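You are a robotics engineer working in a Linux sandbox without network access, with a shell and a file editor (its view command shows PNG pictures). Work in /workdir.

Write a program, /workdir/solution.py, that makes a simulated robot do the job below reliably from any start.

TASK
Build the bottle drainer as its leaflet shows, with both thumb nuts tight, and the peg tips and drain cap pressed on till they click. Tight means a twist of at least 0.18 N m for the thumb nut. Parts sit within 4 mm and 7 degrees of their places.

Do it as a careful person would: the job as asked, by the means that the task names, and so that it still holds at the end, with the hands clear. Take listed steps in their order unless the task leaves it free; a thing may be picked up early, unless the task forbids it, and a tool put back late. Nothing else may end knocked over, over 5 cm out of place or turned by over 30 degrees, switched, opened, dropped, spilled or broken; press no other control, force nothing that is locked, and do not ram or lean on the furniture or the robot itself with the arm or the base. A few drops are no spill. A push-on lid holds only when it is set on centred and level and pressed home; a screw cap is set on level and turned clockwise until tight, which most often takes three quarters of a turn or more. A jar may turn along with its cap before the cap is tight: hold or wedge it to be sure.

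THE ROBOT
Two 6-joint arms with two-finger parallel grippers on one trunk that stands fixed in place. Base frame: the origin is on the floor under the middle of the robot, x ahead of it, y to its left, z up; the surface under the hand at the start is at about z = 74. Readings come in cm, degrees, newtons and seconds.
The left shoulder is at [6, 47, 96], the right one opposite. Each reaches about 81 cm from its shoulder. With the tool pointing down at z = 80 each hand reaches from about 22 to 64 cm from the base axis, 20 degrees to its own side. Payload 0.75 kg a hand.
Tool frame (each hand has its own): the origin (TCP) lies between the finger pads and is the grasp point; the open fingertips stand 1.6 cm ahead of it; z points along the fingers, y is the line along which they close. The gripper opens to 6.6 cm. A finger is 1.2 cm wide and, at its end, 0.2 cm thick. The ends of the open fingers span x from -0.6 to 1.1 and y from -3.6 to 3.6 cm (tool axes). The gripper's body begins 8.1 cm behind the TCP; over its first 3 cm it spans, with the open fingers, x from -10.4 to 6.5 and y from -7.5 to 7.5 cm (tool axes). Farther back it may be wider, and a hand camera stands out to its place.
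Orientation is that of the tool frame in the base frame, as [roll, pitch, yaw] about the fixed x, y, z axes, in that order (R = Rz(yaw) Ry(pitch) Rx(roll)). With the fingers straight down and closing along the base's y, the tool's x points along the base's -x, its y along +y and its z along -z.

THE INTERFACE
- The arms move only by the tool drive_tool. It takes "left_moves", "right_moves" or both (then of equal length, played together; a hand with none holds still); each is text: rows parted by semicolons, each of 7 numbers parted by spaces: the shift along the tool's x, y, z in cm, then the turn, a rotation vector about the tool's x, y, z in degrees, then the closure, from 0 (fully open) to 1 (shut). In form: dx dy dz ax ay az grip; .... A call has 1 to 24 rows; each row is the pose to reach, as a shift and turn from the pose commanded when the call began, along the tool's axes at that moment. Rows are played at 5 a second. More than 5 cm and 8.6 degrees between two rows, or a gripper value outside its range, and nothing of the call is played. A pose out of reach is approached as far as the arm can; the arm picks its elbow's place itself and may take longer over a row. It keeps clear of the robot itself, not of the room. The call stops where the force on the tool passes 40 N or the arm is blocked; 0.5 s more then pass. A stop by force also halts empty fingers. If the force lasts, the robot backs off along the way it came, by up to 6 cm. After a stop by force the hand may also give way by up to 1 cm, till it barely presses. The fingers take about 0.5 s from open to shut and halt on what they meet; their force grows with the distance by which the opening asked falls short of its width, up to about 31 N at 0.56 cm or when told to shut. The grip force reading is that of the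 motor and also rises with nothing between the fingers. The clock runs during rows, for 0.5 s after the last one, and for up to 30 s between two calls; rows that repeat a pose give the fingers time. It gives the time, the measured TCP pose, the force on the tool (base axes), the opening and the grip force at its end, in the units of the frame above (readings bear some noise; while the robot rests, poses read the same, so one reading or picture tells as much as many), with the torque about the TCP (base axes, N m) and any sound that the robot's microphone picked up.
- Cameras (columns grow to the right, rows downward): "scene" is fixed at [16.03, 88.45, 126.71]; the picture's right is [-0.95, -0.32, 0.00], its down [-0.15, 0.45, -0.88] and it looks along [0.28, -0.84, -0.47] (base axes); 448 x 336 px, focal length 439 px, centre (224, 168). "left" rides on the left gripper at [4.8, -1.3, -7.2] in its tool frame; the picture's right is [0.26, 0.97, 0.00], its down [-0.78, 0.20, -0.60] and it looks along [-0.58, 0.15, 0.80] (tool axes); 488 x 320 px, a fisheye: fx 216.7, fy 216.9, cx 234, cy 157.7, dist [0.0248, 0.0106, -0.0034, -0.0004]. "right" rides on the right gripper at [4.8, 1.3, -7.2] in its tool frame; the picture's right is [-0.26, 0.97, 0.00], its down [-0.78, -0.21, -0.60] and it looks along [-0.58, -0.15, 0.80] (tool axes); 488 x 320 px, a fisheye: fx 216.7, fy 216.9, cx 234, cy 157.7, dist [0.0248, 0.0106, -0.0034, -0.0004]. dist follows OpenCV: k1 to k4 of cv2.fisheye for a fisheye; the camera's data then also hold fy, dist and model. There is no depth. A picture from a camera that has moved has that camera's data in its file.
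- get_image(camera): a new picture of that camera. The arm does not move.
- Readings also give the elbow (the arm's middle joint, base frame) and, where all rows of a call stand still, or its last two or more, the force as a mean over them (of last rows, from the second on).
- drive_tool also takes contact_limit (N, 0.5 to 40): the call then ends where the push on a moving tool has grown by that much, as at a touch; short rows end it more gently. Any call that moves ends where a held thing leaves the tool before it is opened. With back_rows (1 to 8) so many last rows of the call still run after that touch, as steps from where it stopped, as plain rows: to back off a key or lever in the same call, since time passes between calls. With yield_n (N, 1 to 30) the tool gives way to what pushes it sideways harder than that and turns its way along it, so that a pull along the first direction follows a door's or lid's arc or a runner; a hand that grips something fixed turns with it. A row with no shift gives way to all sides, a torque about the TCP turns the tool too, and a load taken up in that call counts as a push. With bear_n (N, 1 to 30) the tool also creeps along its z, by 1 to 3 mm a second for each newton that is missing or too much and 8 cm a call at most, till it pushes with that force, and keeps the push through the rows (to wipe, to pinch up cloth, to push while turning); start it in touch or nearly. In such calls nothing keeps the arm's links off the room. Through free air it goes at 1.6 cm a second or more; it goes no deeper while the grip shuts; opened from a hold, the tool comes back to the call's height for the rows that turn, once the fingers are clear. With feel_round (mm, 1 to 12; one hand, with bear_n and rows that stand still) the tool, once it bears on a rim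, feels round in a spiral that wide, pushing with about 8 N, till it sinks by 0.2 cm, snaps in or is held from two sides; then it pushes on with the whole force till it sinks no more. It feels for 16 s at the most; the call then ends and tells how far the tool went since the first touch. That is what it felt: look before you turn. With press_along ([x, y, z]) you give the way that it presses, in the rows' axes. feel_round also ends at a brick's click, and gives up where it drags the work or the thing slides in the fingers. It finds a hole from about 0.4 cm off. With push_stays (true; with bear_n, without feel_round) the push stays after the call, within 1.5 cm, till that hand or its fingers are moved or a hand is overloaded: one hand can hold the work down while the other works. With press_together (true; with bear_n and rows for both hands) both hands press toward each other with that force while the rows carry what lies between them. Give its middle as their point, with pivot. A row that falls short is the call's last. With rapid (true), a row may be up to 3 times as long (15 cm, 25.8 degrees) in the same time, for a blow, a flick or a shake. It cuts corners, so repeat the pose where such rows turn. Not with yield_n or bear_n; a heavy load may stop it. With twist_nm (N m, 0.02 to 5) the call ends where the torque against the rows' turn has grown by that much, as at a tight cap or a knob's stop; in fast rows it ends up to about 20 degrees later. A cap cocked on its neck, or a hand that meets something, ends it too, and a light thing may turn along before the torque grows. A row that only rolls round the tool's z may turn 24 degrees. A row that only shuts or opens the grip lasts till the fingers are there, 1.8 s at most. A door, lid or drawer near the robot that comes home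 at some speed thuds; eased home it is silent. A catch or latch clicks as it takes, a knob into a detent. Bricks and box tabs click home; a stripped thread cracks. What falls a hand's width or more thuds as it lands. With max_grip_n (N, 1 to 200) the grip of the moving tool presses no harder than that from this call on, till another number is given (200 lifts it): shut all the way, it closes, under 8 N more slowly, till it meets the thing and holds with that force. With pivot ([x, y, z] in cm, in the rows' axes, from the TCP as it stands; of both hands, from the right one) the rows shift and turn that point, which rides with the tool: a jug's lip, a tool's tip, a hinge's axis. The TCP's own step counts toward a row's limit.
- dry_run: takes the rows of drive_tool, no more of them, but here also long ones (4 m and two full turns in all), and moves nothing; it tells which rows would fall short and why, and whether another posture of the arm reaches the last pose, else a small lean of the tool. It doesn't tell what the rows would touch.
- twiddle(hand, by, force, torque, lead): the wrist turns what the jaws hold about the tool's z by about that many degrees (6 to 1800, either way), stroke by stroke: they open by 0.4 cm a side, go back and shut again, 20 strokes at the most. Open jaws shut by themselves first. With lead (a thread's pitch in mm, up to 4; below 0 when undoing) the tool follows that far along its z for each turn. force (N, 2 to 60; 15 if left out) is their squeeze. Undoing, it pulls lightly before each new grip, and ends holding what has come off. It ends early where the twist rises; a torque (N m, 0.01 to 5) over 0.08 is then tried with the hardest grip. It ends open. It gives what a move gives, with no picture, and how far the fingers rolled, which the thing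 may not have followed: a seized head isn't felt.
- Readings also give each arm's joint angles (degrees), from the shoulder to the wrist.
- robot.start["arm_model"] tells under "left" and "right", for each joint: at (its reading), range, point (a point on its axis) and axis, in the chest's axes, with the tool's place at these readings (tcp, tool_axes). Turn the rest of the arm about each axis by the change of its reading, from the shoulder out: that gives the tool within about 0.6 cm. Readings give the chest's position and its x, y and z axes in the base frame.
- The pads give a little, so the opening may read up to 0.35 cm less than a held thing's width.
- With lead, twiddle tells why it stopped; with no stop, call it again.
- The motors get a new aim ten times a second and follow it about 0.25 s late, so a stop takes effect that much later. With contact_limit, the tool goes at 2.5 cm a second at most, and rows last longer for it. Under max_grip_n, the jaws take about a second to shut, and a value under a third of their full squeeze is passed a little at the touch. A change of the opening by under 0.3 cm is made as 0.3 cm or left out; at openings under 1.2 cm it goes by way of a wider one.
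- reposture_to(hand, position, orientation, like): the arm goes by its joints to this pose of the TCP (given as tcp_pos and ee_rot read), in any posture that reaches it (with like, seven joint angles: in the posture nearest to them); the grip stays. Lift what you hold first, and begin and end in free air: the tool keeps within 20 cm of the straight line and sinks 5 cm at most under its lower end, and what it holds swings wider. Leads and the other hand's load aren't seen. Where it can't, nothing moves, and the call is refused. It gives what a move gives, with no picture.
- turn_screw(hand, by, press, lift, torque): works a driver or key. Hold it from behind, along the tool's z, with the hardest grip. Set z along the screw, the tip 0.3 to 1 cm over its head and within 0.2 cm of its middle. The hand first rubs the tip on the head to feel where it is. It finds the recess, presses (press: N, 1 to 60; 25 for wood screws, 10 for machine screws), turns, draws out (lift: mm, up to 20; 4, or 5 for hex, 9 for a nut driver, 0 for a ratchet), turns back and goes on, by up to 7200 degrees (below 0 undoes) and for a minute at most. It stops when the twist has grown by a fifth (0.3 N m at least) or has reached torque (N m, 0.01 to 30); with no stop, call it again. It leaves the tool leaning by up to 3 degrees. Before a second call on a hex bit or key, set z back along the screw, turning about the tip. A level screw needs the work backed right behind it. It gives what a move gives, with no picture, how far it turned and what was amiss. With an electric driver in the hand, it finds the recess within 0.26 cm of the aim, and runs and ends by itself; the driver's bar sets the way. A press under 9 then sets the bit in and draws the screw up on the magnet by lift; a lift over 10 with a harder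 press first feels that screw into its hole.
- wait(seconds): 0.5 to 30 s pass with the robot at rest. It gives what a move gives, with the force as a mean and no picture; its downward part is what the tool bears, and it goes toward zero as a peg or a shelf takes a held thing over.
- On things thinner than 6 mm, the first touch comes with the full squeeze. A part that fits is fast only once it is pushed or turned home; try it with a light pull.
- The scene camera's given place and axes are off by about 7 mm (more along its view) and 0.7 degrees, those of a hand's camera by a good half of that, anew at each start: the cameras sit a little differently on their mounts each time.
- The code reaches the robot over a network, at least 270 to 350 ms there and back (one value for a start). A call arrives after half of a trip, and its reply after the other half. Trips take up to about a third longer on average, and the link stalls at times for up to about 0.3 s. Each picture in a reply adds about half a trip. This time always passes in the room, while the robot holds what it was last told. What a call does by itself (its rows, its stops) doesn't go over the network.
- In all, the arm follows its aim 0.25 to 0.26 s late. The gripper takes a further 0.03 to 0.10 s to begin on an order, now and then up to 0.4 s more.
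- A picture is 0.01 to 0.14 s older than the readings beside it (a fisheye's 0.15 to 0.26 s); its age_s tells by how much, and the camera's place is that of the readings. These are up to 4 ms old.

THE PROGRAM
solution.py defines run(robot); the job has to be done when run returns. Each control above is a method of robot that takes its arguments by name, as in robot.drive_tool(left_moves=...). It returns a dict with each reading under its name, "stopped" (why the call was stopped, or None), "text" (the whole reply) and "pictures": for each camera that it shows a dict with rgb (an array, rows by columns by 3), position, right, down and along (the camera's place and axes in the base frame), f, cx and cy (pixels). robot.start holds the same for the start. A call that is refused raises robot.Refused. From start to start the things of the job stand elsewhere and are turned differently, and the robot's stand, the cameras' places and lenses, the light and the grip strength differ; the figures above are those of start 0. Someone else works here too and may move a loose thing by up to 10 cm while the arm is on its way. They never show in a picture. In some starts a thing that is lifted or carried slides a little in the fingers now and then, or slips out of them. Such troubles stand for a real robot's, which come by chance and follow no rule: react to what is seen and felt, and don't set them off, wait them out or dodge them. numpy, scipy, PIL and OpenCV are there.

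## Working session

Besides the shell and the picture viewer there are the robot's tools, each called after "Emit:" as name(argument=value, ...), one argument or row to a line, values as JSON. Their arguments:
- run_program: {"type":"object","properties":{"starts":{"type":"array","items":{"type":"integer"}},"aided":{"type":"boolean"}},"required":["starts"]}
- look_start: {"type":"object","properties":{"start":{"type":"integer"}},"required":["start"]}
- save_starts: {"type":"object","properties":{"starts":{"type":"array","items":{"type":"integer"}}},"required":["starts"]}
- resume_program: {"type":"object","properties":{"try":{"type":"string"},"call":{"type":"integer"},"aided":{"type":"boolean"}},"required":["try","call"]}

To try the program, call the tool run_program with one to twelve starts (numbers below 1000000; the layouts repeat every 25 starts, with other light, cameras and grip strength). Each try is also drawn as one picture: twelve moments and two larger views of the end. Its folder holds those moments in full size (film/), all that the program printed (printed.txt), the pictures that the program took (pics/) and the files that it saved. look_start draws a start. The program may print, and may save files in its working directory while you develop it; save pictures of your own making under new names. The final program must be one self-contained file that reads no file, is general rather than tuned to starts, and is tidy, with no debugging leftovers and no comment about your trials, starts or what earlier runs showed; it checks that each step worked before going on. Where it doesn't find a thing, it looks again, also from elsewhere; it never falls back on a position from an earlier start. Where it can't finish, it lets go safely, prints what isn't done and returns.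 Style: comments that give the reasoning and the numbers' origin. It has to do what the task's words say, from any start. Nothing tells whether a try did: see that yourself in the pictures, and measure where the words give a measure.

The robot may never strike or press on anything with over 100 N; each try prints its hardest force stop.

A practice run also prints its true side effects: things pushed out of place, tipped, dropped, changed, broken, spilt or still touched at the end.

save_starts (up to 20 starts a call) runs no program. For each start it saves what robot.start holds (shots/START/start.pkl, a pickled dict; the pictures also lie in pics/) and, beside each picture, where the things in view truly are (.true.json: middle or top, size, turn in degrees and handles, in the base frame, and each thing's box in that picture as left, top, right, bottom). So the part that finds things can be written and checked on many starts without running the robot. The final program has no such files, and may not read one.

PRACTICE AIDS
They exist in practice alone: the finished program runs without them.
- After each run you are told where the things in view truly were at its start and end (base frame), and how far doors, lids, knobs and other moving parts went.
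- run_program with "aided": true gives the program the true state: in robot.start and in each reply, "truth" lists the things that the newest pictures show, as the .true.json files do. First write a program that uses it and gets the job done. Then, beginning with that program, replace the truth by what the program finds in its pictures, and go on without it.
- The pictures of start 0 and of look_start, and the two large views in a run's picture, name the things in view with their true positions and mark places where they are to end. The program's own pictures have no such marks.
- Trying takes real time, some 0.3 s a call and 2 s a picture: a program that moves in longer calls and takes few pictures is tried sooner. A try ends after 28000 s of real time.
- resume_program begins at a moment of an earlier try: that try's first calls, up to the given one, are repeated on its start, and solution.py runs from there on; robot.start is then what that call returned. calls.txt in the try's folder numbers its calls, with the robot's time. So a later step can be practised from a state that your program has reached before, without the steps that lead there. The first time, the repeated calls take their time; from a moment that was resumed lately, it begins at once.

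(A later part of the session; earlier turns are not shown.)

```bash
cd /workdir && cat src/c_base.py src/d_shapes.py src/e_parts.py
```

```text
# ---------------------------------------------------------------- pictures

class Picture:
    """A picture from a hand's fisheye camera, with the camera's pose as well as it is known."""

    def __init__(self, arm):
        data = arm.robot.get_image(camera=arm.side)['pictures'][arm.side]
        self.arm, self.q, self.width = arm, arm.q, arm.width
        self.rgb = np.ascontiguousarray(data['rgb'], np.uint8)
        self.focal = np.array([data['f'], data.get('fy', data['f'])])
        self.centre = np.array([data['cx'], data['cy']])
        self.lens = np.r_[data['dist'][::-1], 1]
        self.camera = arm.tool() @ arm.eye()
        self.free = self.other_arm = self.sighting = None

    def project(self, points):
        """Pixels for points in the camera's frame."""
        off = norm(points[..., :2]) + 1e-12
        angle = np.minimum(np.arctan2(off, points[..., 2]), 1.6)
        return self.centre + self.focal * points[..., :2] * (angle * np.polyval(self.lens, angle ** 2) / off)[..., None]

    def pixels(self, points):
        return self.project(apply(inv(self.camera), points))

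    def rays(self, pixels):
        """Unit directions in the camera's frame."""
        v = (pixels - self.centre) / self.focal
        angles = np.linspace(0, 1.6, 400)
        angle = np.interp(norm(v), angles * np.polyval(self.lens, angles ** 2), angles)[..., None]
        return np.concatenate([unit(v) * np.sin(angle), np.cos(angle)], -1)

    def brightness(self, blur):
        """Log brightness, so that an edge counts alike in light and shade; blue counts little, as the mat is blue."""
        return cv2.GaussianBlur(np.log(self.rgb.astype(np.float32) @ np.float32([0.45, 0.45, 0.1]) + 25), (0, 0), blur)


def sample(image, pixels):
    """An image's values at pixels of any array shape; zero outside."""
    flat_pixels = pixels.reshape(-1, 2).astype(np.float32)
    count = len(flat_pixels)
    padded = np.resize(flat_pixels, (count // 1024 + 1, 1024, 2))  # remap takes only short rows
    values = cv2.remap(image, padded, None, cv2.INTER_LINEAR)
    return values.reshape((-1,) + image.shape[2:])[:count].reshape(pixels.shape[:-1] + image.shape[2:])


# ---------------------------------------------------------------- the base
# Its frame lies on the table under its middle: x towards the box's end, y towards the posts' side. The
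# sizes were measured in close pictures. For each kind of socket: places, top, outer and inner half size.
HOOP_SOCKETS = [(-13.48 + 3.393 * k, y) for k in range(4) for y in (1.25, -6.24)], 2.64, 0.72, 0.28
PEG_SOCKETS = [(x, y) for y in (0.5, -5.99) for x in (1.19, 6.18)], 3.44, 1.075, 0.585
SPOUT = [(12.17, -7.19)], 2.55, 0.68, 0.32
POST_SOCKETS = [(-11.98, 7.39), (11.98, 7.39)], 4.3, (1.14, 1.14), (0.6, 0.6)
SEAT = [(12.165, -0.505)], 2.265, (3.06, 4.06), (2.65, 3.65)
RIM = [(0, 0)], 1.775, (16, 10), (15.525, 9.525)
FLOOR = 1.0  # of the tray and of every socket


def base_edges():
    """Points on the edges of the base's top faces: place, direction, and the way to the bright top face."""
    edges = []
    for places, top, outer, inner in (HOOP_SOCKETS, PEG_SOCKETS, POST_SOCKETS, SEAT, RIM):
        for x, y in places:
            for size, side in ((outer, -1), (inner, 1)):
                if np.isscalar(size):
                    frames = turn('z', np.linspace(0, 360, int(15 * outer), endpoint=False)) @ shift(size * EX)
                else:
                    frames = np.concatenate([
                        turn('z', 90 * k) @ shift(out, np.linspace(0.3 - half, half - 0.3, int(2.4 * half) + 2), 0)
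                        for k, (out, half) in enumerate([size, size[::-1]] * 2)])
                edges.append(np.stack([frames[:, :3, 3] + (x, y, top), frames[:, :3, 1], side * frames[:, :3, 0]], 1))
    return np.concatenate(edges)


BASE_EDGES = base_edges()


def project_edges(picture, T, edges):
    """Pixels, directions and normals of edge points whose frame lies at T from the camera."""
    at = picture.project(apply(T, edges[:, 0]))
    along = unit(picture.project(apply(T, edges[:, 0] + 0.01 * edges[:, 1])) - at)
    across = picture.project(apply(T, edges[:, 0] + 0.01 * edges[:, 2])) - at
    normal = along[:, ::-1] * (-1, 1)
    return at, along, normal * np.sign((normal * across).sum(1))[:, None]


def slopes(image, at, along, normal, reach):
    """The image's change per pixel along each normal, every half pixel, and the offsets that go with it."""
    offsets = np.arange(-np.ceil(reach) - 1, np.ceil(reach) + 1.1, 0.5)
    line = at[:, None] + offsets[:, None] * normal[:, None]
    profile = sum(sample(image, line + k * along[:, None]) for k in (-1, 0, 1)) / 3
    return profile[:, 2:] - profile[:, :-2], offsets[1:-1]


def peaks(slope, offsets):
    """Each slope where it is a peak, else zero, and its offset refined by a parabola."""
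    a, b, c = slope[:, :-2], slope[:, 1:-1], slope[:, 2:]
    is_peak = (b >= a) & (b > c) & (b > 0)
    return b * is_peak, offsets[1:-1] + is_peak * 0.25 * (a - c) / np.minimum(a - 2 * b + c, -1e-9)


NUDGES = pose(np.eye(6) * 1e-3)


def fit_base(picture, T, spreads, hidden=None):
    """Refine the base's pose T from the camera on its edges, sought within ever smaller spreads (pixels).

    Gives the pose, the share of edge points met (-1 if too few are in view), and the information matrix for
    a small pose before T.
    """
    eye = inv(T)[:3, 3]
    seen = sample(picture.free, picture.project(apply(T, BASE_EDGES[:, 0]))) > 0.99
    if hidden is not None:
        seen[seen] = ~hidden(BASE_EDGES[seen, 0] + 0.05 * EZ, eye)
    edges = BASE_EDGES[seen]
    if len(edges) < 100:
        return T, -1, np.zeros((6, 6))
    for spread in spreads:
        at, along, normal = project_edges(picture, T, edges)
        height, place = peaks(*slopes(picture.brightness(max(0.6, spread / 3)), at, along, normal, 2.5 * spread))
        best = np.arange(len(at)), (np.sqrt(height) * np.exp(-0.5 * (place / (1.5 * spread)) ** 2)).argmax(1)
        free = sample(picture.free, at) > 0.99
        weight, miss = free * (height[best] > 0.015) * np.minimum(height[best] / 0.08, 1), place[best]
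        J = ((picture.project(apply(NUDGES @ T, edges[:, 0])) - at) * normal).sum(-1).T / 1e-3
        step = np.zeros(6)
        for _ in range(5):
            robust = weight / (1 + ((miss - J @ step) / (0.6 * spread)) ** 2)
            information = J.T @ (J * robust[:, None])
            step = np.linalg.solve(information + np.eye(6), J.T @ (robust * miss))
        T = pose(step) @ T
    return T, (weight * (abs(miss - J @ step) < 0.8)).sum() / max(free.sum(), 100), information


def match_base(picture, T, reach, yaws, rises):
    """Likely poses of the base within reach (cm) of T, best first: its edges are matched in a plan view."""
    x, y = np.mgrid[-3 * (reach + 20):3 * (reach + 20) + 1, -3 * (reach + 20):3 * (reach + 20) + 1] / 3
    pixels = picture.project(apply(T, np.dstack([x, y, 0 * x + 2])))
    view, free = sample(picture.brightness(1), pixels), sample(picture.free, pixels) > 0.99
    slope = np.dstack([cv2.Sobel(view, -1, 0, 1), cv2.Sobel(view, -1, 1, 0)]) * free[..., None] / 8
    slope /= norm(slope)[..., None] + 0.05
    eye, matches = inv(T)[:3, 3], []
    for yaw, rise in zip(*grid(yaws, rises)):
        guess = shift(0, 0, rise) @ turn('z', yaw)
        ray = apply(guess, BASE_EDGES[:, 0]) - eye
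        cell = np.rint((eye[:2] + ray[:, :2] * (2 - eye[2]) / ray[:, 2:] + 20) * 3).astype(int)
        template = np.zeros((121, 121, 2), np.float32)
        np.add.at(template, tuple(np.clip(cell, 0, 120).T), BASE_EDGES[:, 2] @ guess[:2, :3].T)
        _, score, _, (j, i) = cv2.minMaxLoc(cv2.matchTemplate(slope, template, cv2.TM_CCORR))
        matches.append((score, T @ shift(i / 3 - reach, j / 3 - reach, 0) @ guess))
    return [guess for _, guess in sorted(matches, key=lambda match: -match[0])]


def seek_base(picture, T, hidden=None):
    """Fit the base where it may lie several cm and degrees from T."""
    guesses = match_base(picture, T, 6, np.arange(-6, 7, 2), np.arange(-3, 4))[:6]
    best = max((fit_base(picture, guess, (5, 5, 3, 3, 2, 1.5, 1), hidden) for guess in guesses), key=lambda f: f[1])
    return fit_base(picture, best[0], (2, 1, 0.8), hidden)


def spot_base(picture):
    """Fit the base anywhere before the robot, turned any way."""
    guesses = match_base(picture, inv(picture.camera) @ flat(50, 0), 28, np.arange(0, 360, 4), [0])[:4]
    return max((seek_base(picture, guess) for guess in guesses), key=lambda f: f[1])


# ---------------------------------------------------------------- calibration
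# The hands truly lie "2 to 6 degrees" and the cameras some millimetres off their readings. Each picture of
# the base tells where the camera really was, and from these the errors of joints, mounts and shoulders follow.
ERROR_SIZES = np.repeat([4, 4, 0.45, 0.5, 0.35, 0.3], 3)
MODEL_NOISE = np.repeat([0.03, 0.1], 3)  # what this model leaves unexplained in a camera's pose


def calibrate(arms, sightings, stands):
    """Fit the arms' errors and the base's stands (x, y, yaw) to sightings: (arm, q, stand, pose, weights)."""
    which = np.array([arms.index(sighting[0]) for sighting in sightings])
    q, stand, seen, weights = map(np.array, list(zip(*sightings))[1:])
    columns = np.c_[18 * which[:, None] + np.arange(18), 36 + 3 * stand[:, None] + np.arange(3)]

    def misses(own):
        cameras = np.empty(own.shape[:-1] + (4, 4))
        for k, arm in enumerate(arms):
            if (its := which == k).any():
                cameras[:, its] = arm.tool(q[its], own[:, its, :18]) @ arm.eye(own[:, its, :18])
        miss = six(inv(cameras) @ flat(*np.moveaxis(own[..., 18:], -1, 0)) @ inv(seen))
        return np.einsum('nij,mnj->nim', weights, miss)

    x = np.concatenate([arm.errors for arm in arms] + list(stands))
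    prior = np.r_[np.tile(ERROR_SIZES, 2) ** -2.0, np.zeros(len(x) - 36)]
    for _ in range(4):
        nudged = misses(x[columns] + 1e-3 * np.eye(22, 21)[:, None])
        miss = nudged[..., -1]
        J = (nudged[..., :-1] - miss[..., None]) / 1e-3 @ np.eye(len(x))[columns]
        trust = np.ones(len(miss))
        for _ in range(8):  # a sighting that disagrees with the rest is a false fit and fades out
            trusted = (J * trust[:, None, None]).reshape(-1, len(x)).T
            step = -np.linalg.solve(trusted @ J.reshape(-1, len(x)) + np.diag(prior + 1e-6),
                                    trusted @ miss.ravel() + prior * x)
            left = norm(miss + J @ step)
            trust = 1 / (1 + (left / 5) ** 2)
        x = x + step
        if abs(step).max() < 0.2:
            break
    arms[0].errors, arms[1].errors, stands[:] = x[:18], x[18:36], list(x[36:].reshape(-1, 3))
    return left


def sighting_weights(information):
    """Weights for a sighting; neighbouring edge points err together, so each counts as 1.5 pixels unsure."""
    covariance = inv(information / 1.5 ** 2 + 1e-2 * np.eye(6)) + np.diag(MODEL_NOISE ** 2)
    return np.linalg.cholesky(inv(covariance)).T
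# ---------------------------------------------------------------- shapes

def block(half_x, half_y, low, high, at=np.eye(4)):
    return at @ shift(0, 0, (low + high) / 2), (half_x, half_y, (high - low) / 2), False


def rod(radius, low, high, at=np.eye(4)):
    return at @ shift(0, 0, (low + high) / 2), (radius, radius, (high - low) / 2), True


class Solid:
    """A union of blocks and rods, each given by its pose, its half sizes and whether it is round."""

    def __init__(self, pieces):
        self.pieces = list(pieces)
        self.frames, self.halves, self.round = map(np.array, zip(*self.pieces))
        self.back = inv(self.frames)

    def at(self, T):
        """The pieces, moved to a pose."""
        return [(T @ frame, half, is_round) for frame, half, is_round in self.pieces]

    def balls(self, least):
        """Balls (x, y, z, radius) that fill the pieces, none with a radius under least."""
        balls = []
        for frame, half in zip(self.frames, self.halves):
            radius = max(half.min(), least)
            spans = [np.linspace(-h, h, int(h / radius * 1.3 + 1.7)) if h > 0.25 * radius else [0] for h in half - radius]
            balls += [(*centre, radius) for centre in apply(frame, np.stack(grid(*spans), -1))]
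        return np.array(balls)

    def distance(self, points, far=4.0, radii=0.0):
        """Distance of points or balls from the surface, below zero inside; anything beyond far is given as far."""
        shape, points = points.shape[:-1], points.reshape(-1, 3)
        nearest, radii = np.full(len(points), far), np.broadcast_to(radii, shape).ravel()
        x, y, low = points[:, 0].copy(), points[:, 1].copy(), points[:, 2] - radii
        for frame, back, half, is_round in zip(self.frames, self.back, self.halves, self.round):
            mid, reach = frame[:3, 3], abs(frame[:3, :3]) @ half + far
            near = np.flatnonzero(low < mid[2] + reach[2])
            near = near[np.maximum(abs(x[near] - mid[0]) - reach[0], abs(y[near] - mid[1]) - reach[1]) < radii[near]]
            if len(near):
                local = abs(apply(back, points[near]))
                out = np.c_[norm(local[:, :2]), local[:, 2]] - half[1:] if is_round else local - half
                gap = norm(np.maximum(out, 0)) + np.minimum(out.max(1), 0) - radii[near]
                nearest[near] = np.minimum(nearest[near], gap)
        return nearest.reshape(shape)

    def hides(self, points, eye, margin=0.0):
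        """Whether the solid, swollen by a margin, lies between each point and the eye."""
        start = apply(self.back, points)
        ray = apply(self.back, np.atleast_2d(eye)) - start + 1e-9
        half = self.halves[:, None] + margin
        middle, span = -start / ray, abs(half / ray)
        s, r = start[self.round, :, :2], ray[self.round, :, :2]
        closest = -(s * r).sum(-1) / (r * r).sum(-1)
        depth = half[self.round, :, 0] ** 2 - ((s + closest[..., None] * r) ** 2).sum(-1)
        middle[self.round, :, :2] = closest[..., None]
        span[self.round, :, :2] = (np.sign(depth) * np.sqrt(abs(depth)) / norm(r))[..., None]
        return (np.maximum((middle - span).max(-1), 0) < np.minimum((middle + span).min(-1), 1)).any(0)

    def edges(self, eye, step):
        """Visible edge points, step apart (place, direction, way out), and which of them lie on the outline."""
        found = []
        for frame, back, half, is_round in zip(self.frames, self.back, self.halves, self.round):
            view = apply(back, eye)
            lines = []
            if is_round:
                ring = turn('z', np.linspace(0, 360, max(int(6.3 * half[0] / step), 8), endpoint=False))
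                out, along = ring[:, :3, 0], ring[:, :3, 1]
                lines += [(half[0] * out + end * half[2] * EZ, along, out + end * EZ) for end in (-1, 1)]
                if norm(view[:2]) > half[0]:
                    graze = np.degrees(np.arccos(half[0] / norm(view[:2])))
                    for out in turn('z', heading(view) + np.array([-graze, graze]))[:, :3, 0]:
                        lines.append((half[0] * out + steps(half[2], step)[:, None] * EZ, EZ, out))
            else:
                for k, along in enumerate(np.eye(3)):
                    for a, b in zip(*grid((-1, 1), (-1, 1))):
                        out = np.roll([0, a, b], k)
                        lines.append((half * out + steps(half[k], step)[:, None] * along, along, out))
            edges = np.concatenate([np.stack(np.broadcast_arrays(*line), 1) for line in lines]) @ frame[:3, :3].T
            edges[:, 0] += frame[:3, 3]
            found.append(edges)
        edges = np.concatenate(found)
        edges = edges[~self.hides(edges[:, 0] + 0.01 * edges[:, 2], eye)]
        sight = unit(edges[:, 0] - eye)
        beside = unit(np.cross(sight, edges[:, 1]))
        edges[:, 2] = beside * np.sign((beside * edges[:, 2]).sum(1))[:, None]
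        beside = edges[:, 0] + 0.03 * edges[:, 2]
        return edges, ~self.hides(beside + 40 * unit(beside - eye), eye)


def steps(half, step):
    """Evenly spread places between -half and half, about step apart and clear of the ends."""
    count = max(round(2 * half / step), 2)
    return (np.arange(count) * 2 + 1 - count) * half / count


# A finger, in sections from its tip back: z, half its width, and its inner and outer face beyond the opening.
FINGER = np.array([[1.7, 0.7, 0, 0.3], [-2, 1.8, 0.2, 1.9], [-5.5, 3.1, 0.5, 2.8], [-8, 2.1, 0.6, 3.0]])


def free_pixels(picture):
    """1 where the picture shows the room, 0 on the camera's own fingers and outside the lens's circle."""
    free = cv2.circle(np.zeros(picture.rgb.shape[:2], np.uint8), picture.centre.astype(int), 245, 1, -1)
    for side in (-1, 1):
        corners = [(x, side * (picture.width / 2 + y), z) for z, half, *faces in FINGER
                   for x in (-half, half) for y in faces]
        outline = cv2.convexHull(np.int32(picture.project(apply(inv(picture.arm.eye()), corners))))
        cv2.fillConvexPoly(free, outline, 0)
    return cv2.erode(free, np.ones((7, 7)), borderValue=0).astype(np.float32)
# ---------------------------------------------------------------- the parts
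# Each part's frame lies in the middle of its foot, z up as it is fitted. Sizes were measured in close pictures.

class Kind:
    """A kind of thing: its colour, its shape, and the turn about z after which it looks the same (0: any)."""

    def __init__(self, name, colour, period, pieces):
        self.name, self.colour, self.period, self.solid = name, colour, period, Solid(pieces)
        self.balls = self.solid.balls(0.5)
        self.height = (self.solid.frames[:, 2, 3] + (abs(self.solid.frames[:, 2, :3]) * self.solid.halves).sum(1)).max()


ALONG_X = turn('y', 90)
BASE = Kind('base', None, 360, [block(16, 10, 0, FLOOR)]
            + [rod(outer - 0.04, 0, top, shift(*xy, 0)) for places, top, outer, _ in (HOOP_SOCKETS, PEG_SOCKETS, SPOUT)
               for xy in places]
            + [block(1.1, 1.1, 0, POST_SOCKETS[1], shift(*xy, 0)) for xy in POST_SOCKETS[0]]
            + [block(0.18, outer[1 - k % 2], 0, top, shift(*places[0], 0) @ turn('z', 90 * k)
                     @ shift(outer[k % 2] - 0.22, 0, 0)) for places, top, outer, _ in (SEAT, RIM) for k in range(4)])
CAP = Kind('drain cap', 'red', 0, [rod(1.2, 0, 1.8)])
POST = Kind('square post', 'metal', 90, [block(0.6, 0.6, 0, 15), rod(0.3, 15, 17)])
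BAR = Kind('cross bar', 'green', 180, [block(12, 0.7, 0, 1)] + [rod(1.1, 0, 1, shift(x, 0, 0)) for x in (-12, 12)])
NUT = Kind('thumb nut', 'dark', 0, [rod(1.4, 0.45, 1.45), rod(0.8, 0, 0.45), rod(0.31, 1.45, 1.46)])
BOX = Kind('cutlery box', 'blue', 180, [block(2.6, 3.6, 0, 0.3)]
           + [block(0.15, 3.6, 0, 7.2, shift(x, 0, 0)) for x in (-2.45, 2.45)]
           + [block(2.6, 0.15, 0, 7.2, shift(0, y, 0)) for y in (-3.45, 3.45)])
DIVIDER = Kind('divider', 'orange', 180, [block(0.2, 3.2, 0, 8.2), block(0.2, 2.4, 8.2, 9)])
HOOP = Kind('saucer hoop', 'metal', 180, [rod(0.6, -1.5, 1.5, shift(0, 0, 8.5) @ ALONG_X),
                                          rod(0.3, -2.3, 2.3, shift(0, 0, 8.5) @ ALONG_X)]
            + [rod(0.3, 0, 7.0, shift(x, 0, 0)) for x in (-3.75, 3.75)]
            + [rod(0.3, -0.45, 0.45, shift(side * 2.25, 0, 7.0) @ turn('y', side * bend) @ shift(0, 0, 1.5) @ ALONG_X)
               for side in (-1, 1) for bend in (15, 45, 75)])
PEG = Kind('bottle peg', 'green', 0, [rod(0.6, 0, 11.5), rod(0.4, 11.5, 12.9)])
TIP = Kind('peg tip', 'yellow', 0, [rod(0.95, 0, 2.2)])
MAT = Kind('mat', 'mat', 180, [block(19, 38, -0.1, 0)])
RACK = Kind('rack', 'wood', 180, [block(5.5, 8.4, 0, 2.4)])
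STAND = Kind('stand', 'wood', 180, [block(2.7, 3.2, 0, 2.4)])
```

```bash
cd /workdir && cat src/f_see.py src/g_scene.py
```

```text
# ---------------------------------------------------------------- seeing parts

def ramp(x, low, high):
    return np.clip((x - low) / (high - low), 0, 1)


def likeness(rgb, colour):
    """How much pixels look like a colour, 0 to 1. The ramps lie between the parts' and their surroundings' tints."""
    top = rgb.max(-1) + np.float32(4)
    r, g, b = np.moveaxis(rgb / top[..., None], -1, 0)
    return {
        'yellow': lambda: ramp(np.minimum(r, g) - b, 0.31, 0.42) * ramp(g, 0.6, 0.7),
        'green': lambda: ramp(g - r, 0.02, 0.13) * ramp(g - b, 0.1, 0.2),
        'blue': lambda: ramp(b - r, 0.17, 0.28) * ramp(b - g, 0.03, 0.1),
        'orange': lambda: ramp(r - b, 0.56, 0.66) * ramp(r - g, 0.25, 0.33) * ramp(g - b, 0.1, 0.18),
        'red': lambda: ramp(r - g, 0.38, 0.52) * ramp(g - b, 0.22, 0.14),
        'wood': lambda: ramp(r - b, 0.18, 0.3) * ramp(r - b, 0.68, 0.58) * ramp(r - g, 0.04, 0.12),
        'mat': lambda: ramp(r - b, 0.1, 0.02) * ramp(g - r, 0.25, 0.15),
        'paper': lambda: ramp(top, 110, 150) * ramp(b, 0.62, 0.72) * ramp(g, 0.8, 0.88),
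        'dark': lambda: ramp(top, 230, 180) * ramp(np.minimum(np.minimum(r, g), b), 0.45, 0.6),  # it may gleam
        'metal': lambda: ramp(np.minimum(np.minimum(r, g), b), 0.2, 0.35),
    }[colour]()


def edge_evidence(picture, kind, T, moves, cover, slip):
    """What a picture offers for each visible edge point of a thing at T.

    Gives the point's shift in pixels under each of the small moves and under a slip of the whole picture, the
    offsets and weights of the edges near it, and whether it lies on the outline.
    """
    seen = inv(picture.camera) @ T
    edges, outline = kind.solid.edges(inv(seen)[:3, 3], norm(apply(seen, kind.solid.frames[0, :3, 3])) / 70)
    keep = sample(picture.free, picture.project(apply(seen, edges[:, 0]))) > 0.99
    for solid in (cover, picture.other_arm and Solid(picture.other_arm)):
        if solid:
            keep &= ~solid.hides(apply(T, edges[:, 0] + 0.1 * edges[:, 2]), picture.camera[:3, 3])
    if keep.sum() < 6:
        return None
    edges, outline = edges[keep], outline[keep]
    at, along, normal = project_edges(picture, seen, edges)
    J = np.c_[((picture.pixels(apply(moves @ T, edges[:, 0])) - at) * normal).sum(-1).T / 1e-3, slip * normal]
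    image = cv2.GaussianBlur(picture.rgb.astype(np.float32), (0, 0), 0.5)
    slope, offsets = slopes(image, at, along, normal, min(2.5 * norm(J).max() + 1, 45))
    height, place = peaks(norm(slope), offsets)
    inside, outside = (at[:, None] + (place + k)[..., None] * normal[:, None] for k in (-1.3, 1.8))
    free = (sample(picture.free, inside) > 0.99) & (sample(picture.free, outside) > 0.99)
    inside, outside = sample(image, inside), sample(image, outside)
    own, beyond = likeness(inside, kind.colour), likeness(outside, kind.colour)
    fits = own * np.where(outline[:, None], 1 - (0.6 if kind.colour not in ('dark', 'metal') else 0) * beyond, beyond)
    weight = ramp(height / (norm(inside + outside) / 2 + 40), 0.012, 0.06) * fits * free
    best = np.argsort(-weight * np.exp(-0.5 * (place / (2 * norm(J)[:, None] + 1)) ** 2), axis=1)[:, :6]
    return J, np.take_along_axis(place, best, 1), np.take_along_axis(weight, best, 1), outline


DRAWS = np.random.default_rng(0).standard_normal((1200, 6))


def fit_thing(kind, T, pictures, sizes, pivot=None, cover=None, slip=1.0):
    """Fit a thing's pose to its edges. It may be off T by sizes (3 shifts, 3 turns) in the frame pivot.

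    Gives the pose, the share of its outline that was met, and the covariance left of the six numbers.
    """
    pivot = T if pivot is None else pivot
    sizes, riding = np.maximum(sizes, 1e-4), inv(pivot) @ T
    off, doubt, share = np.zeros(6), np.diag(sizes ** 2), 0
    for scale in (1, 0.4, 0.1):
        moves = pivot @ pose(off + 1e-3 * np.diag(sizes * scale)) @ inv(pivot @ pose(off))
        found = [e for p in pictures if (e := edge_evidence(p, kind, T, moves, cover, slip))]
        if not found:
            return T, 0, doubt
        J = np.concatenate([np.c_[e[0][:, :6], np.kron(np.eye(len(found))[k], e[0][:, 6:])]
                            for k, e in enumerate(found)])
        place, weight, outline = (np.concatenate([e[k] for e in found]) for k in (1, 2, 3))
        home = np.r_[-off / sizes / scale, np.zeros(J.shape[1] - 6)]
        stiff = 3 * np.r_[[scale ** 2] * 6, np.ones(J.shape[1] - 6)]  # neighbouring points err together

        def climb(x, spread):
            for spread in np.geomspace(spread, 0.8, 7):
                met = weight * np.exp(-0.5 * ((place - (J @ x)[:, None]) / spread) ** 2)
                best = np.arange(len(J)), met.argmax(1)
                H = J.T @ (J * met[best][:, None]) / spread ** 2 + np.diag(stiff)
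                x = np.linalg.solve(H, J.T @ (met[best] * place[best]) / spread ** 2 + stiff * home)
            return met[best].sum() - 0.5 * stiff @ (x - home) ** 2, x, met[best], H

        spread = np.clip(0.35 * np.median(norm(J)), 1.5, 5)
        starts = np.zeros((1, J.shape[1]))
        if scale > 0.2:  # try many poses on some of the points, and climb from the best of them
            some = slice(None, None, len(J) // 150 + 1)
            misses = np.float32(DRAWS @ J[some, :6].T)[..., None] - np.float32(place[some])
            met = (np.float32(weight[some]) / (1 + (misses / np.float32(spread)) ** 2)).max(-1).mean(-1)
            draws = DRAWS[np.argsort(0.002 * (DRAWS ** 2).sum(1) - met)[:7]]
            starts = np.r_[starts, np.pad(draws, ((0, 0), (0, J.shape[1] - 6)))]
        _, x, met, H = max((climb(start, spread) for start in starts), key=lambda result: result[0])
        off = off + x[:6] * sizes * scale
        T, share = pivot @ pose(off) @ riding, met[outline].sum() / max(outline.sum(), 12)
        doubt = 3 * inv(H)[:6, :6] * np.outer(sizes, sizes) * scale ** 2
    return T, share, doubt


class PlanView:
    """What several pictures show at one height over a patch of the table, from above: rows x, columns y."""
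    CELL = 0.3

    def __init__(self, pictures, middle, half, height):
        self.pictures, self.corner, self.height = pictures, np.asarray(middle[:2]) - half, height
        x, y = np.mgrid[0:2 * half[0]:self.CELL, 0:2 * half[1]:self.CELL] + self.corner[:, None, None]
        self.points = points = np.dstack([x, y, 0 * x + TABLE + height])
        self.rgb, self.seen = [], []
        for picture in pictures:
            pixels = picture.pixels(points)
            steep = unit(points - picture.camera[:3, 3])[..., 2] < -0.5
            self.rgb.append(sample(picture.rgb, pixels))
            self.seen.append((sample(picture.free, pixels) > 0.99) & steep)
        self.rgb, self.seen = np.array(self.rgb), np.array(self.seen)
        self.count = self.seen.sum(0)

    def votes(self, colour):
        """The share of the pictures that show a colour in each cell.

        A dark nut may gleam as bright as the mat or vanish in a shadow, so for it the black dot of its hole counts.
        """
        if colour == 'dark':
            ring = cv2.circle(np.zeros((9, 9), np.uint8), (4, 4), 4, 1)
            levels = (picture.brightness(0.7) for picture in self.pictures)
            shown = [ramp(sample(cv2.dilate(cv2.erode(level, ring) - level, np.ones((5, 5))), p.pixels(self.points)), 0.08, 0.3)
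                     for p, level in zip(self.pictures, levels)]
        else:
            shown = likeness(self.rgb, colour)
        return np.float32((shown * self.seen).sum(0) / (self.count + 0.3))

    def matches(self, colour, solid, yaws, count):
        """The best places, apart from each other, for a solid's section at this height: (score, pose)."""
        reach = int((norm(solid.frames[:, :2, 3]) + norm(solid.halves)).max() / self.CELL) + 5
        x, y = np.mgrid[-reach:reach + 1, -reach:reach + 1] * self.CELL
        votes, scores = np.pad(self.votes(colour), reach, 'edge'), []
        for yaw in yaws:
            gap = solid.distance(apply(turn('z', -yaw), np.dstack([x, y, 0 * x + self.height])), 2.0)
            inside, around = gap < 0.12, (gap > 0.4) & (gap < 1.3)
            template = np.float32(inside / inside.sum() - around / around.sum())
            scores.append(cv2.matchTemplate(votes, template, cv2.TM_CCORR))
        score, which = np.max(scores, 0), np.argmax(scores, 0)
        cells = np.argwhere((score == ndimage.maximum_filter(score, 11)) & (score > 0.1))
        found = [(score[i, j], flat(*(self.corner + self.CELL * np.array([i, j])), yaws[which[i, j]])) for i, j in cells]
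        return sorted(found, key=lambda match: -match[0])[:count]
# ---------------------------------------------------------------- the scene

class Thing:
    """A thing on the table; place is its pose on the base once it is fitted."""

    def __init__(self, kind, T, holder=None):
        self.kind, self.pose, self.holder, self.place = kind, T, holder, None

    def middle(self):
        return apply(self.pose, self.kind.height / 2 * EZ)

    def play(self):
        """How far it may be off its known pose: shifted on the table, or leaning in its holder."""
        return np.array((0.15, 0.15, 0.03, 1.5, 1, 1) if self.holder else (0.3, 0.3, 0.03, 0, 0, 3))


# For each kind that lies about loose: how many the leaflet lists, and the height at which it is looked for.
LOOSE = {BOX: (1, 6), DIVIDER: (1, 6), BAR: (1, 0.8), CAP: (1, 1.3), TIP: (4, 1.3), NUT: (2, 1.4)}
COUNTS = {PEG: 4, POST: 2, HOOP: 4, **{kind: count for kind, (count, _) in LOOSE.items()}}
FLAT_SIZES = np.array([0.4, 0.4, 0.03, 0, 0, 5])


def sure(kind):
    """The share of an outline that must be met. Chance gives up to 0.2, or 0.35 where no colour tells."""
    return {'metal': 0.45, 'wood': 0.15}.get(kind.colour, 0.25)


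def nearest(pictures, point, count):
    """The pictures that show a point from nearest."""
    showing = [p for p in pictures if sample(p.free, p.pixels(point)) > 0.99]
    return sorted(showing, key=lambda p: norm(p.camera[:3, 3] - point))[:count]


def has_hole(T, pictures):
    """Whether a nut's black hole shows: in log brightness it lies 0.3 or more under all the top, a shadow 0.02."""
    top, ring = apply(T, NUT.height * EZ), turn('z', np.arange(0, 360, 30))[:, :3, 0]
    levels = [sample(p.brightness(0.5), p.pixels(top + np.array([0.9 * ring, 0.15 * ring]))) for p in nearest(pictures, top, 6)]
    return np.median([rim.min() - hole.min() for rim, hole in levels] or [0]) > 0.13


class Scene:
    """What stands where. The kit lies on a mat; whatever is beside or behind the mat is kept clear of as a whole."""

    def __init__(self):
        self.base, self.mat, self.leaflet = Thing(BASE, None), None, None
        self.things = [self.base]

    def of(self, kind):
        return [thing for thing in self.things if thing.kind is kind]

    def built(self):
        return [self.base] + [thing for thing in self.things if thing.place is not None]

    def pieces(self, but=()):
        return [piece for thing in self.things if thing not in but and thing.pose is not None
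                for piece in thing.kind.solid.at(thing.pose)]

    def room(self):
        """The table, the robot's trunk, and the space kept for other people's things."""
        pieces = [block(200, 200, 0, TABLE), block(15.2, 60, 0, 93)]
        if self.mat is None:  # until the survey is done, all is taken to be as tall as the posts
            return pieces + [block(200, 200, 0, TABLE + 19)]
        depth, width, _ = MAT.solid.halves[0]
        return pieces + [block(40, 30, 0, 10.5, self.mat @ shift(0, side * (width + 36), 0)) for side in (-1, 1)] + [
            block(20, 30, 0, 24, self.mat @ shift(depth + 11, -width - 35.5, 0)),  # the next kit's tap, far right
            block(20, 30, 0, 34, self.mat @ shift(depth + 25, -width - 28, 0)),  # and its leaflet
            block(40, 30, 0, 20, self.mat @ shift(0, -width - 52, 0)),
            block(10, 100, 0, 60, self.mat @ shift(depth + 30, 0, 0)),
            block(10, 21.7, 0, 36, self.leaflet @ turn('y', 15) @ shift(10, 0, 0))]  # our leaflet leans back

    def move_base(self, T):
        self.base.pose = T
        for thing in self.things:
            if thing.place is not None:
                thing.pose = T @ thing.place

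    def is_free(self, kind, T):
        """Whether a thing at T would stand on or just by the mat, and not inside another."""
        middle = apply(T, min(kind.height / 2, 6) * EZ)
        in_base = (abs(apply(inv(self.base.pose), middle)[:2]) < RIM[2]).all()
        return ((abs(middle - self.mat[:3, 3])[:2] < MAT.solid.halves[0, :2] + (0 if kind is RACK else (11, 5))).all()
                and not in_base and Solid(self.pieces()).distance(middle) > 0.7
                and Solid(self.room()[1:]).distance(middle) > -0.5)

    def fits(self, kind, guesses, pictures, sizes):
        """Poses of a kind that the pictures bear out near the guesses, best first."""
        cover = Solid(self.pieces())

        def fit(T):
            return fit_thing(kind, T, nearest(pictures, apply(T, 0.7 * kind.height * EZ), 6), sizes, cover=cover)

        fits = sorted(map(fit, guesses), key=lambda fit: -fit[1])
        if kind in (RACK, BOX) and fits and fits[0][1] < 0.55:  # a rectangle also fits crosswise, with one corner right
            step = np.ptp(kind.solid.halves[0, :2])
            fits += map(fit, fits[0][0] @ shift(*grid((-step, step), (-step, step)), 0) @ turn('z', 90))
        return [T for T, share, _ in sorted(fits, key=lambda fit: -fit[1])
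                if share > sure(kind) and (kind is not NUT or has_hole(T, pictures))]

    def gather(self, kind, guesses, pictures, sizes, holder=None):
        """Take the best fits of a kind into the scene, until there are as many as the leaflet lists."""
        for T in self.fits(kind, guesses, pictures, sizes):
            if self.lacks(kind) and self.is_free(kind, T):
                self.things.append(Thing(kind, T, holder))

    def lacks(self, kind):
        return len(self.of(kind)) < COUNTS[kind]

    def review(self, pictures, near):
        """Bring the loose things round a point up to date, and forget those that the pictures do not bear out."""
        for thing in list(self.things):
            if thing.kind in COUNTS and thing.place is None and thing.pose is not None and norm(thing.middle() - near) < 16:
                self.things.remove(thing)
                for thing.pose in self.fits(thing.kind, [thing.pose], pictures, thing.play()):
                    self.things.append(thing)

    def survey(self, pictures):
        """Find in the pictures whatever is not yet known."""
        if self.mat is None:
            view = PlanView(pictures, self.base.pose[:2, 3] - (6, 0), (34, 54), 0)
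            self.mat = view.matches('mat', MAT.solid, [0], 1)[0][1]
            self.find_leaflet(pictures)
        views = lru_cache(lambda height: PlanView(pictures, self.mat[:2, 3] + (3, 0), MAT.solid.halves[0, :2] + (9, 7), height))

        def guesses(kind, height, count, solid=None):
            yaws = np.arange(0, kind.period or 1, 3 if kind is BAR else 6)
            found = views(height).matches(kind.colour, solid or kind.solid, yaws, 60)
            return [T for _, T in found if self.is_free(kind, T)][:count]

        if self.lacks(PEG) and len(pegs := np.array([T[:3, 3] for T in guesses(PEG, 6, 4)])) == 4:
            # Pegs and posts stand in 2 x 3 holes, 6 cm apart, so their rack lies one of four ways under the pegs.
            yaws = heading(pegs[0] - pegs.mean(0)) + np.arange(45, 360, 90)
            holes = shift(*grid((-6, 0, 6), (-3, 3))[::-1], 0.4)
            self.find_rack(flat(*pegs.mean(0)[:2], yaws) @ shift(0, 3, 0), pictures,
                           {PEG: (holes[:4], (0.2, 0.2, 0.03, 1.5, 1.5, 0)),
                            POST: (holes[4:], (0.15, 0.15, 0.03, 1.2, 1.2, 2))})
        if self.lacks(HOOP):  # the hoops stand 4.2 cm apart and lean either way
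            self.find_rack(guesses(RACK, 2.3, 6), pictures,
                           {HOOP: (shift(0, 4.2 * np.arange(-1.5, 2), 0.35), (0.15, 0.2, 0.03, 7, 0.5, 1))})
        for kind, (count, height) in LOOSE.items():
            if kind is DIVIDER and self.lacks(kind):  # it leans a little in a slotted stand, half a cm over the table
                self.gather(kind, [T @ shift(0, 0, 0.5) for T in guesses(kind, height, 2)], pictures,
                            FLAT_SIZES + (0, 0, 0, 0.5, 3, 0))
                for divider in self.of(kind):
                    divider.holder = Thing(STAND, flat(*divider.pose[:2, 3], heading(divider.pose[:3, 1]) - 90))
                    self.things.append(divider.holder)
            elif self.lacks(kind):  # seen from many sides, the open box looks filled
                look = {BOX: Solid([block(2.6, 3.6, 0, 7.2)]), NUT: Solid([rod(0.3, 0, 2)])}.get(kind)
                self.gather(kind, guesses(kind, height, count + 3, look), pictures, FLAT_SIZES * (2 if kind is BOX else 1))

    def find_leaflet(self, pictures):
        """The leaflet's foot is the straight line behind the mat across which paper begins most sharply."""
        view = PlanView(pictures, self.mat[:2, 3] + (27, 3), (9, 32), 0)
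        paper, best = view.votes('paper'), 0
        middle = (view.points * paper[..., None]).sum((0, 1)) / (paper.sum() + 1e-9)
        self.leaflet = self.mat @ shift(21, 0, 0)
        for yaw in range(-16, 17):
            T = flat(*middle[:2], yaw)
            strips = np.maximum(2 * apply(inv(T), view.points)[..., 0] + 60, 0).astype(int).ravel()
            rise = np.bincount(strips, np.gradient(paper, axis=0).ravel())
            if rise.max() > best:
                best, self.leaflet = rise.max(), T @ shift(rise.argmax() / 2 - 30, 0, 0)
        # Along that line, its 42 cm lie where most paper and least else is seen.
        behind, along, _ = np.moveaxis(apply(inv(self.leaflet), view.points), -1, 0)
        strip, offsets = (abs(behind - 1.3) < 0.7) & (view.count > 0), np.arange(-10, 10, 0.25)
        scores = (abs(along[strip] - offsets[:, None]) < 21.3) @ (paper[strip] - 0.3)
        self.leaflet = self.leaflet @ shift(0, offsets[scores.argmax()], 0)

    def find_rack(self, guesses, pictures, contents):
        """Wood on wood shows badly, so a rack counts as found only with all that stands in it."""
        known = self.things
        for T in self.fits(RACK, guesses, pictures, 2 * FLAT_SIZES):
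            rack = Thing(RACK, T)
            self.things = known + [rack]
            for kind, (places, sizes) in contents.items():
                self.gather(kind, T @ places, pictures, sizes, rack)
            if not any(map(self.lacks, contents)):
                return
        self.things = known
```

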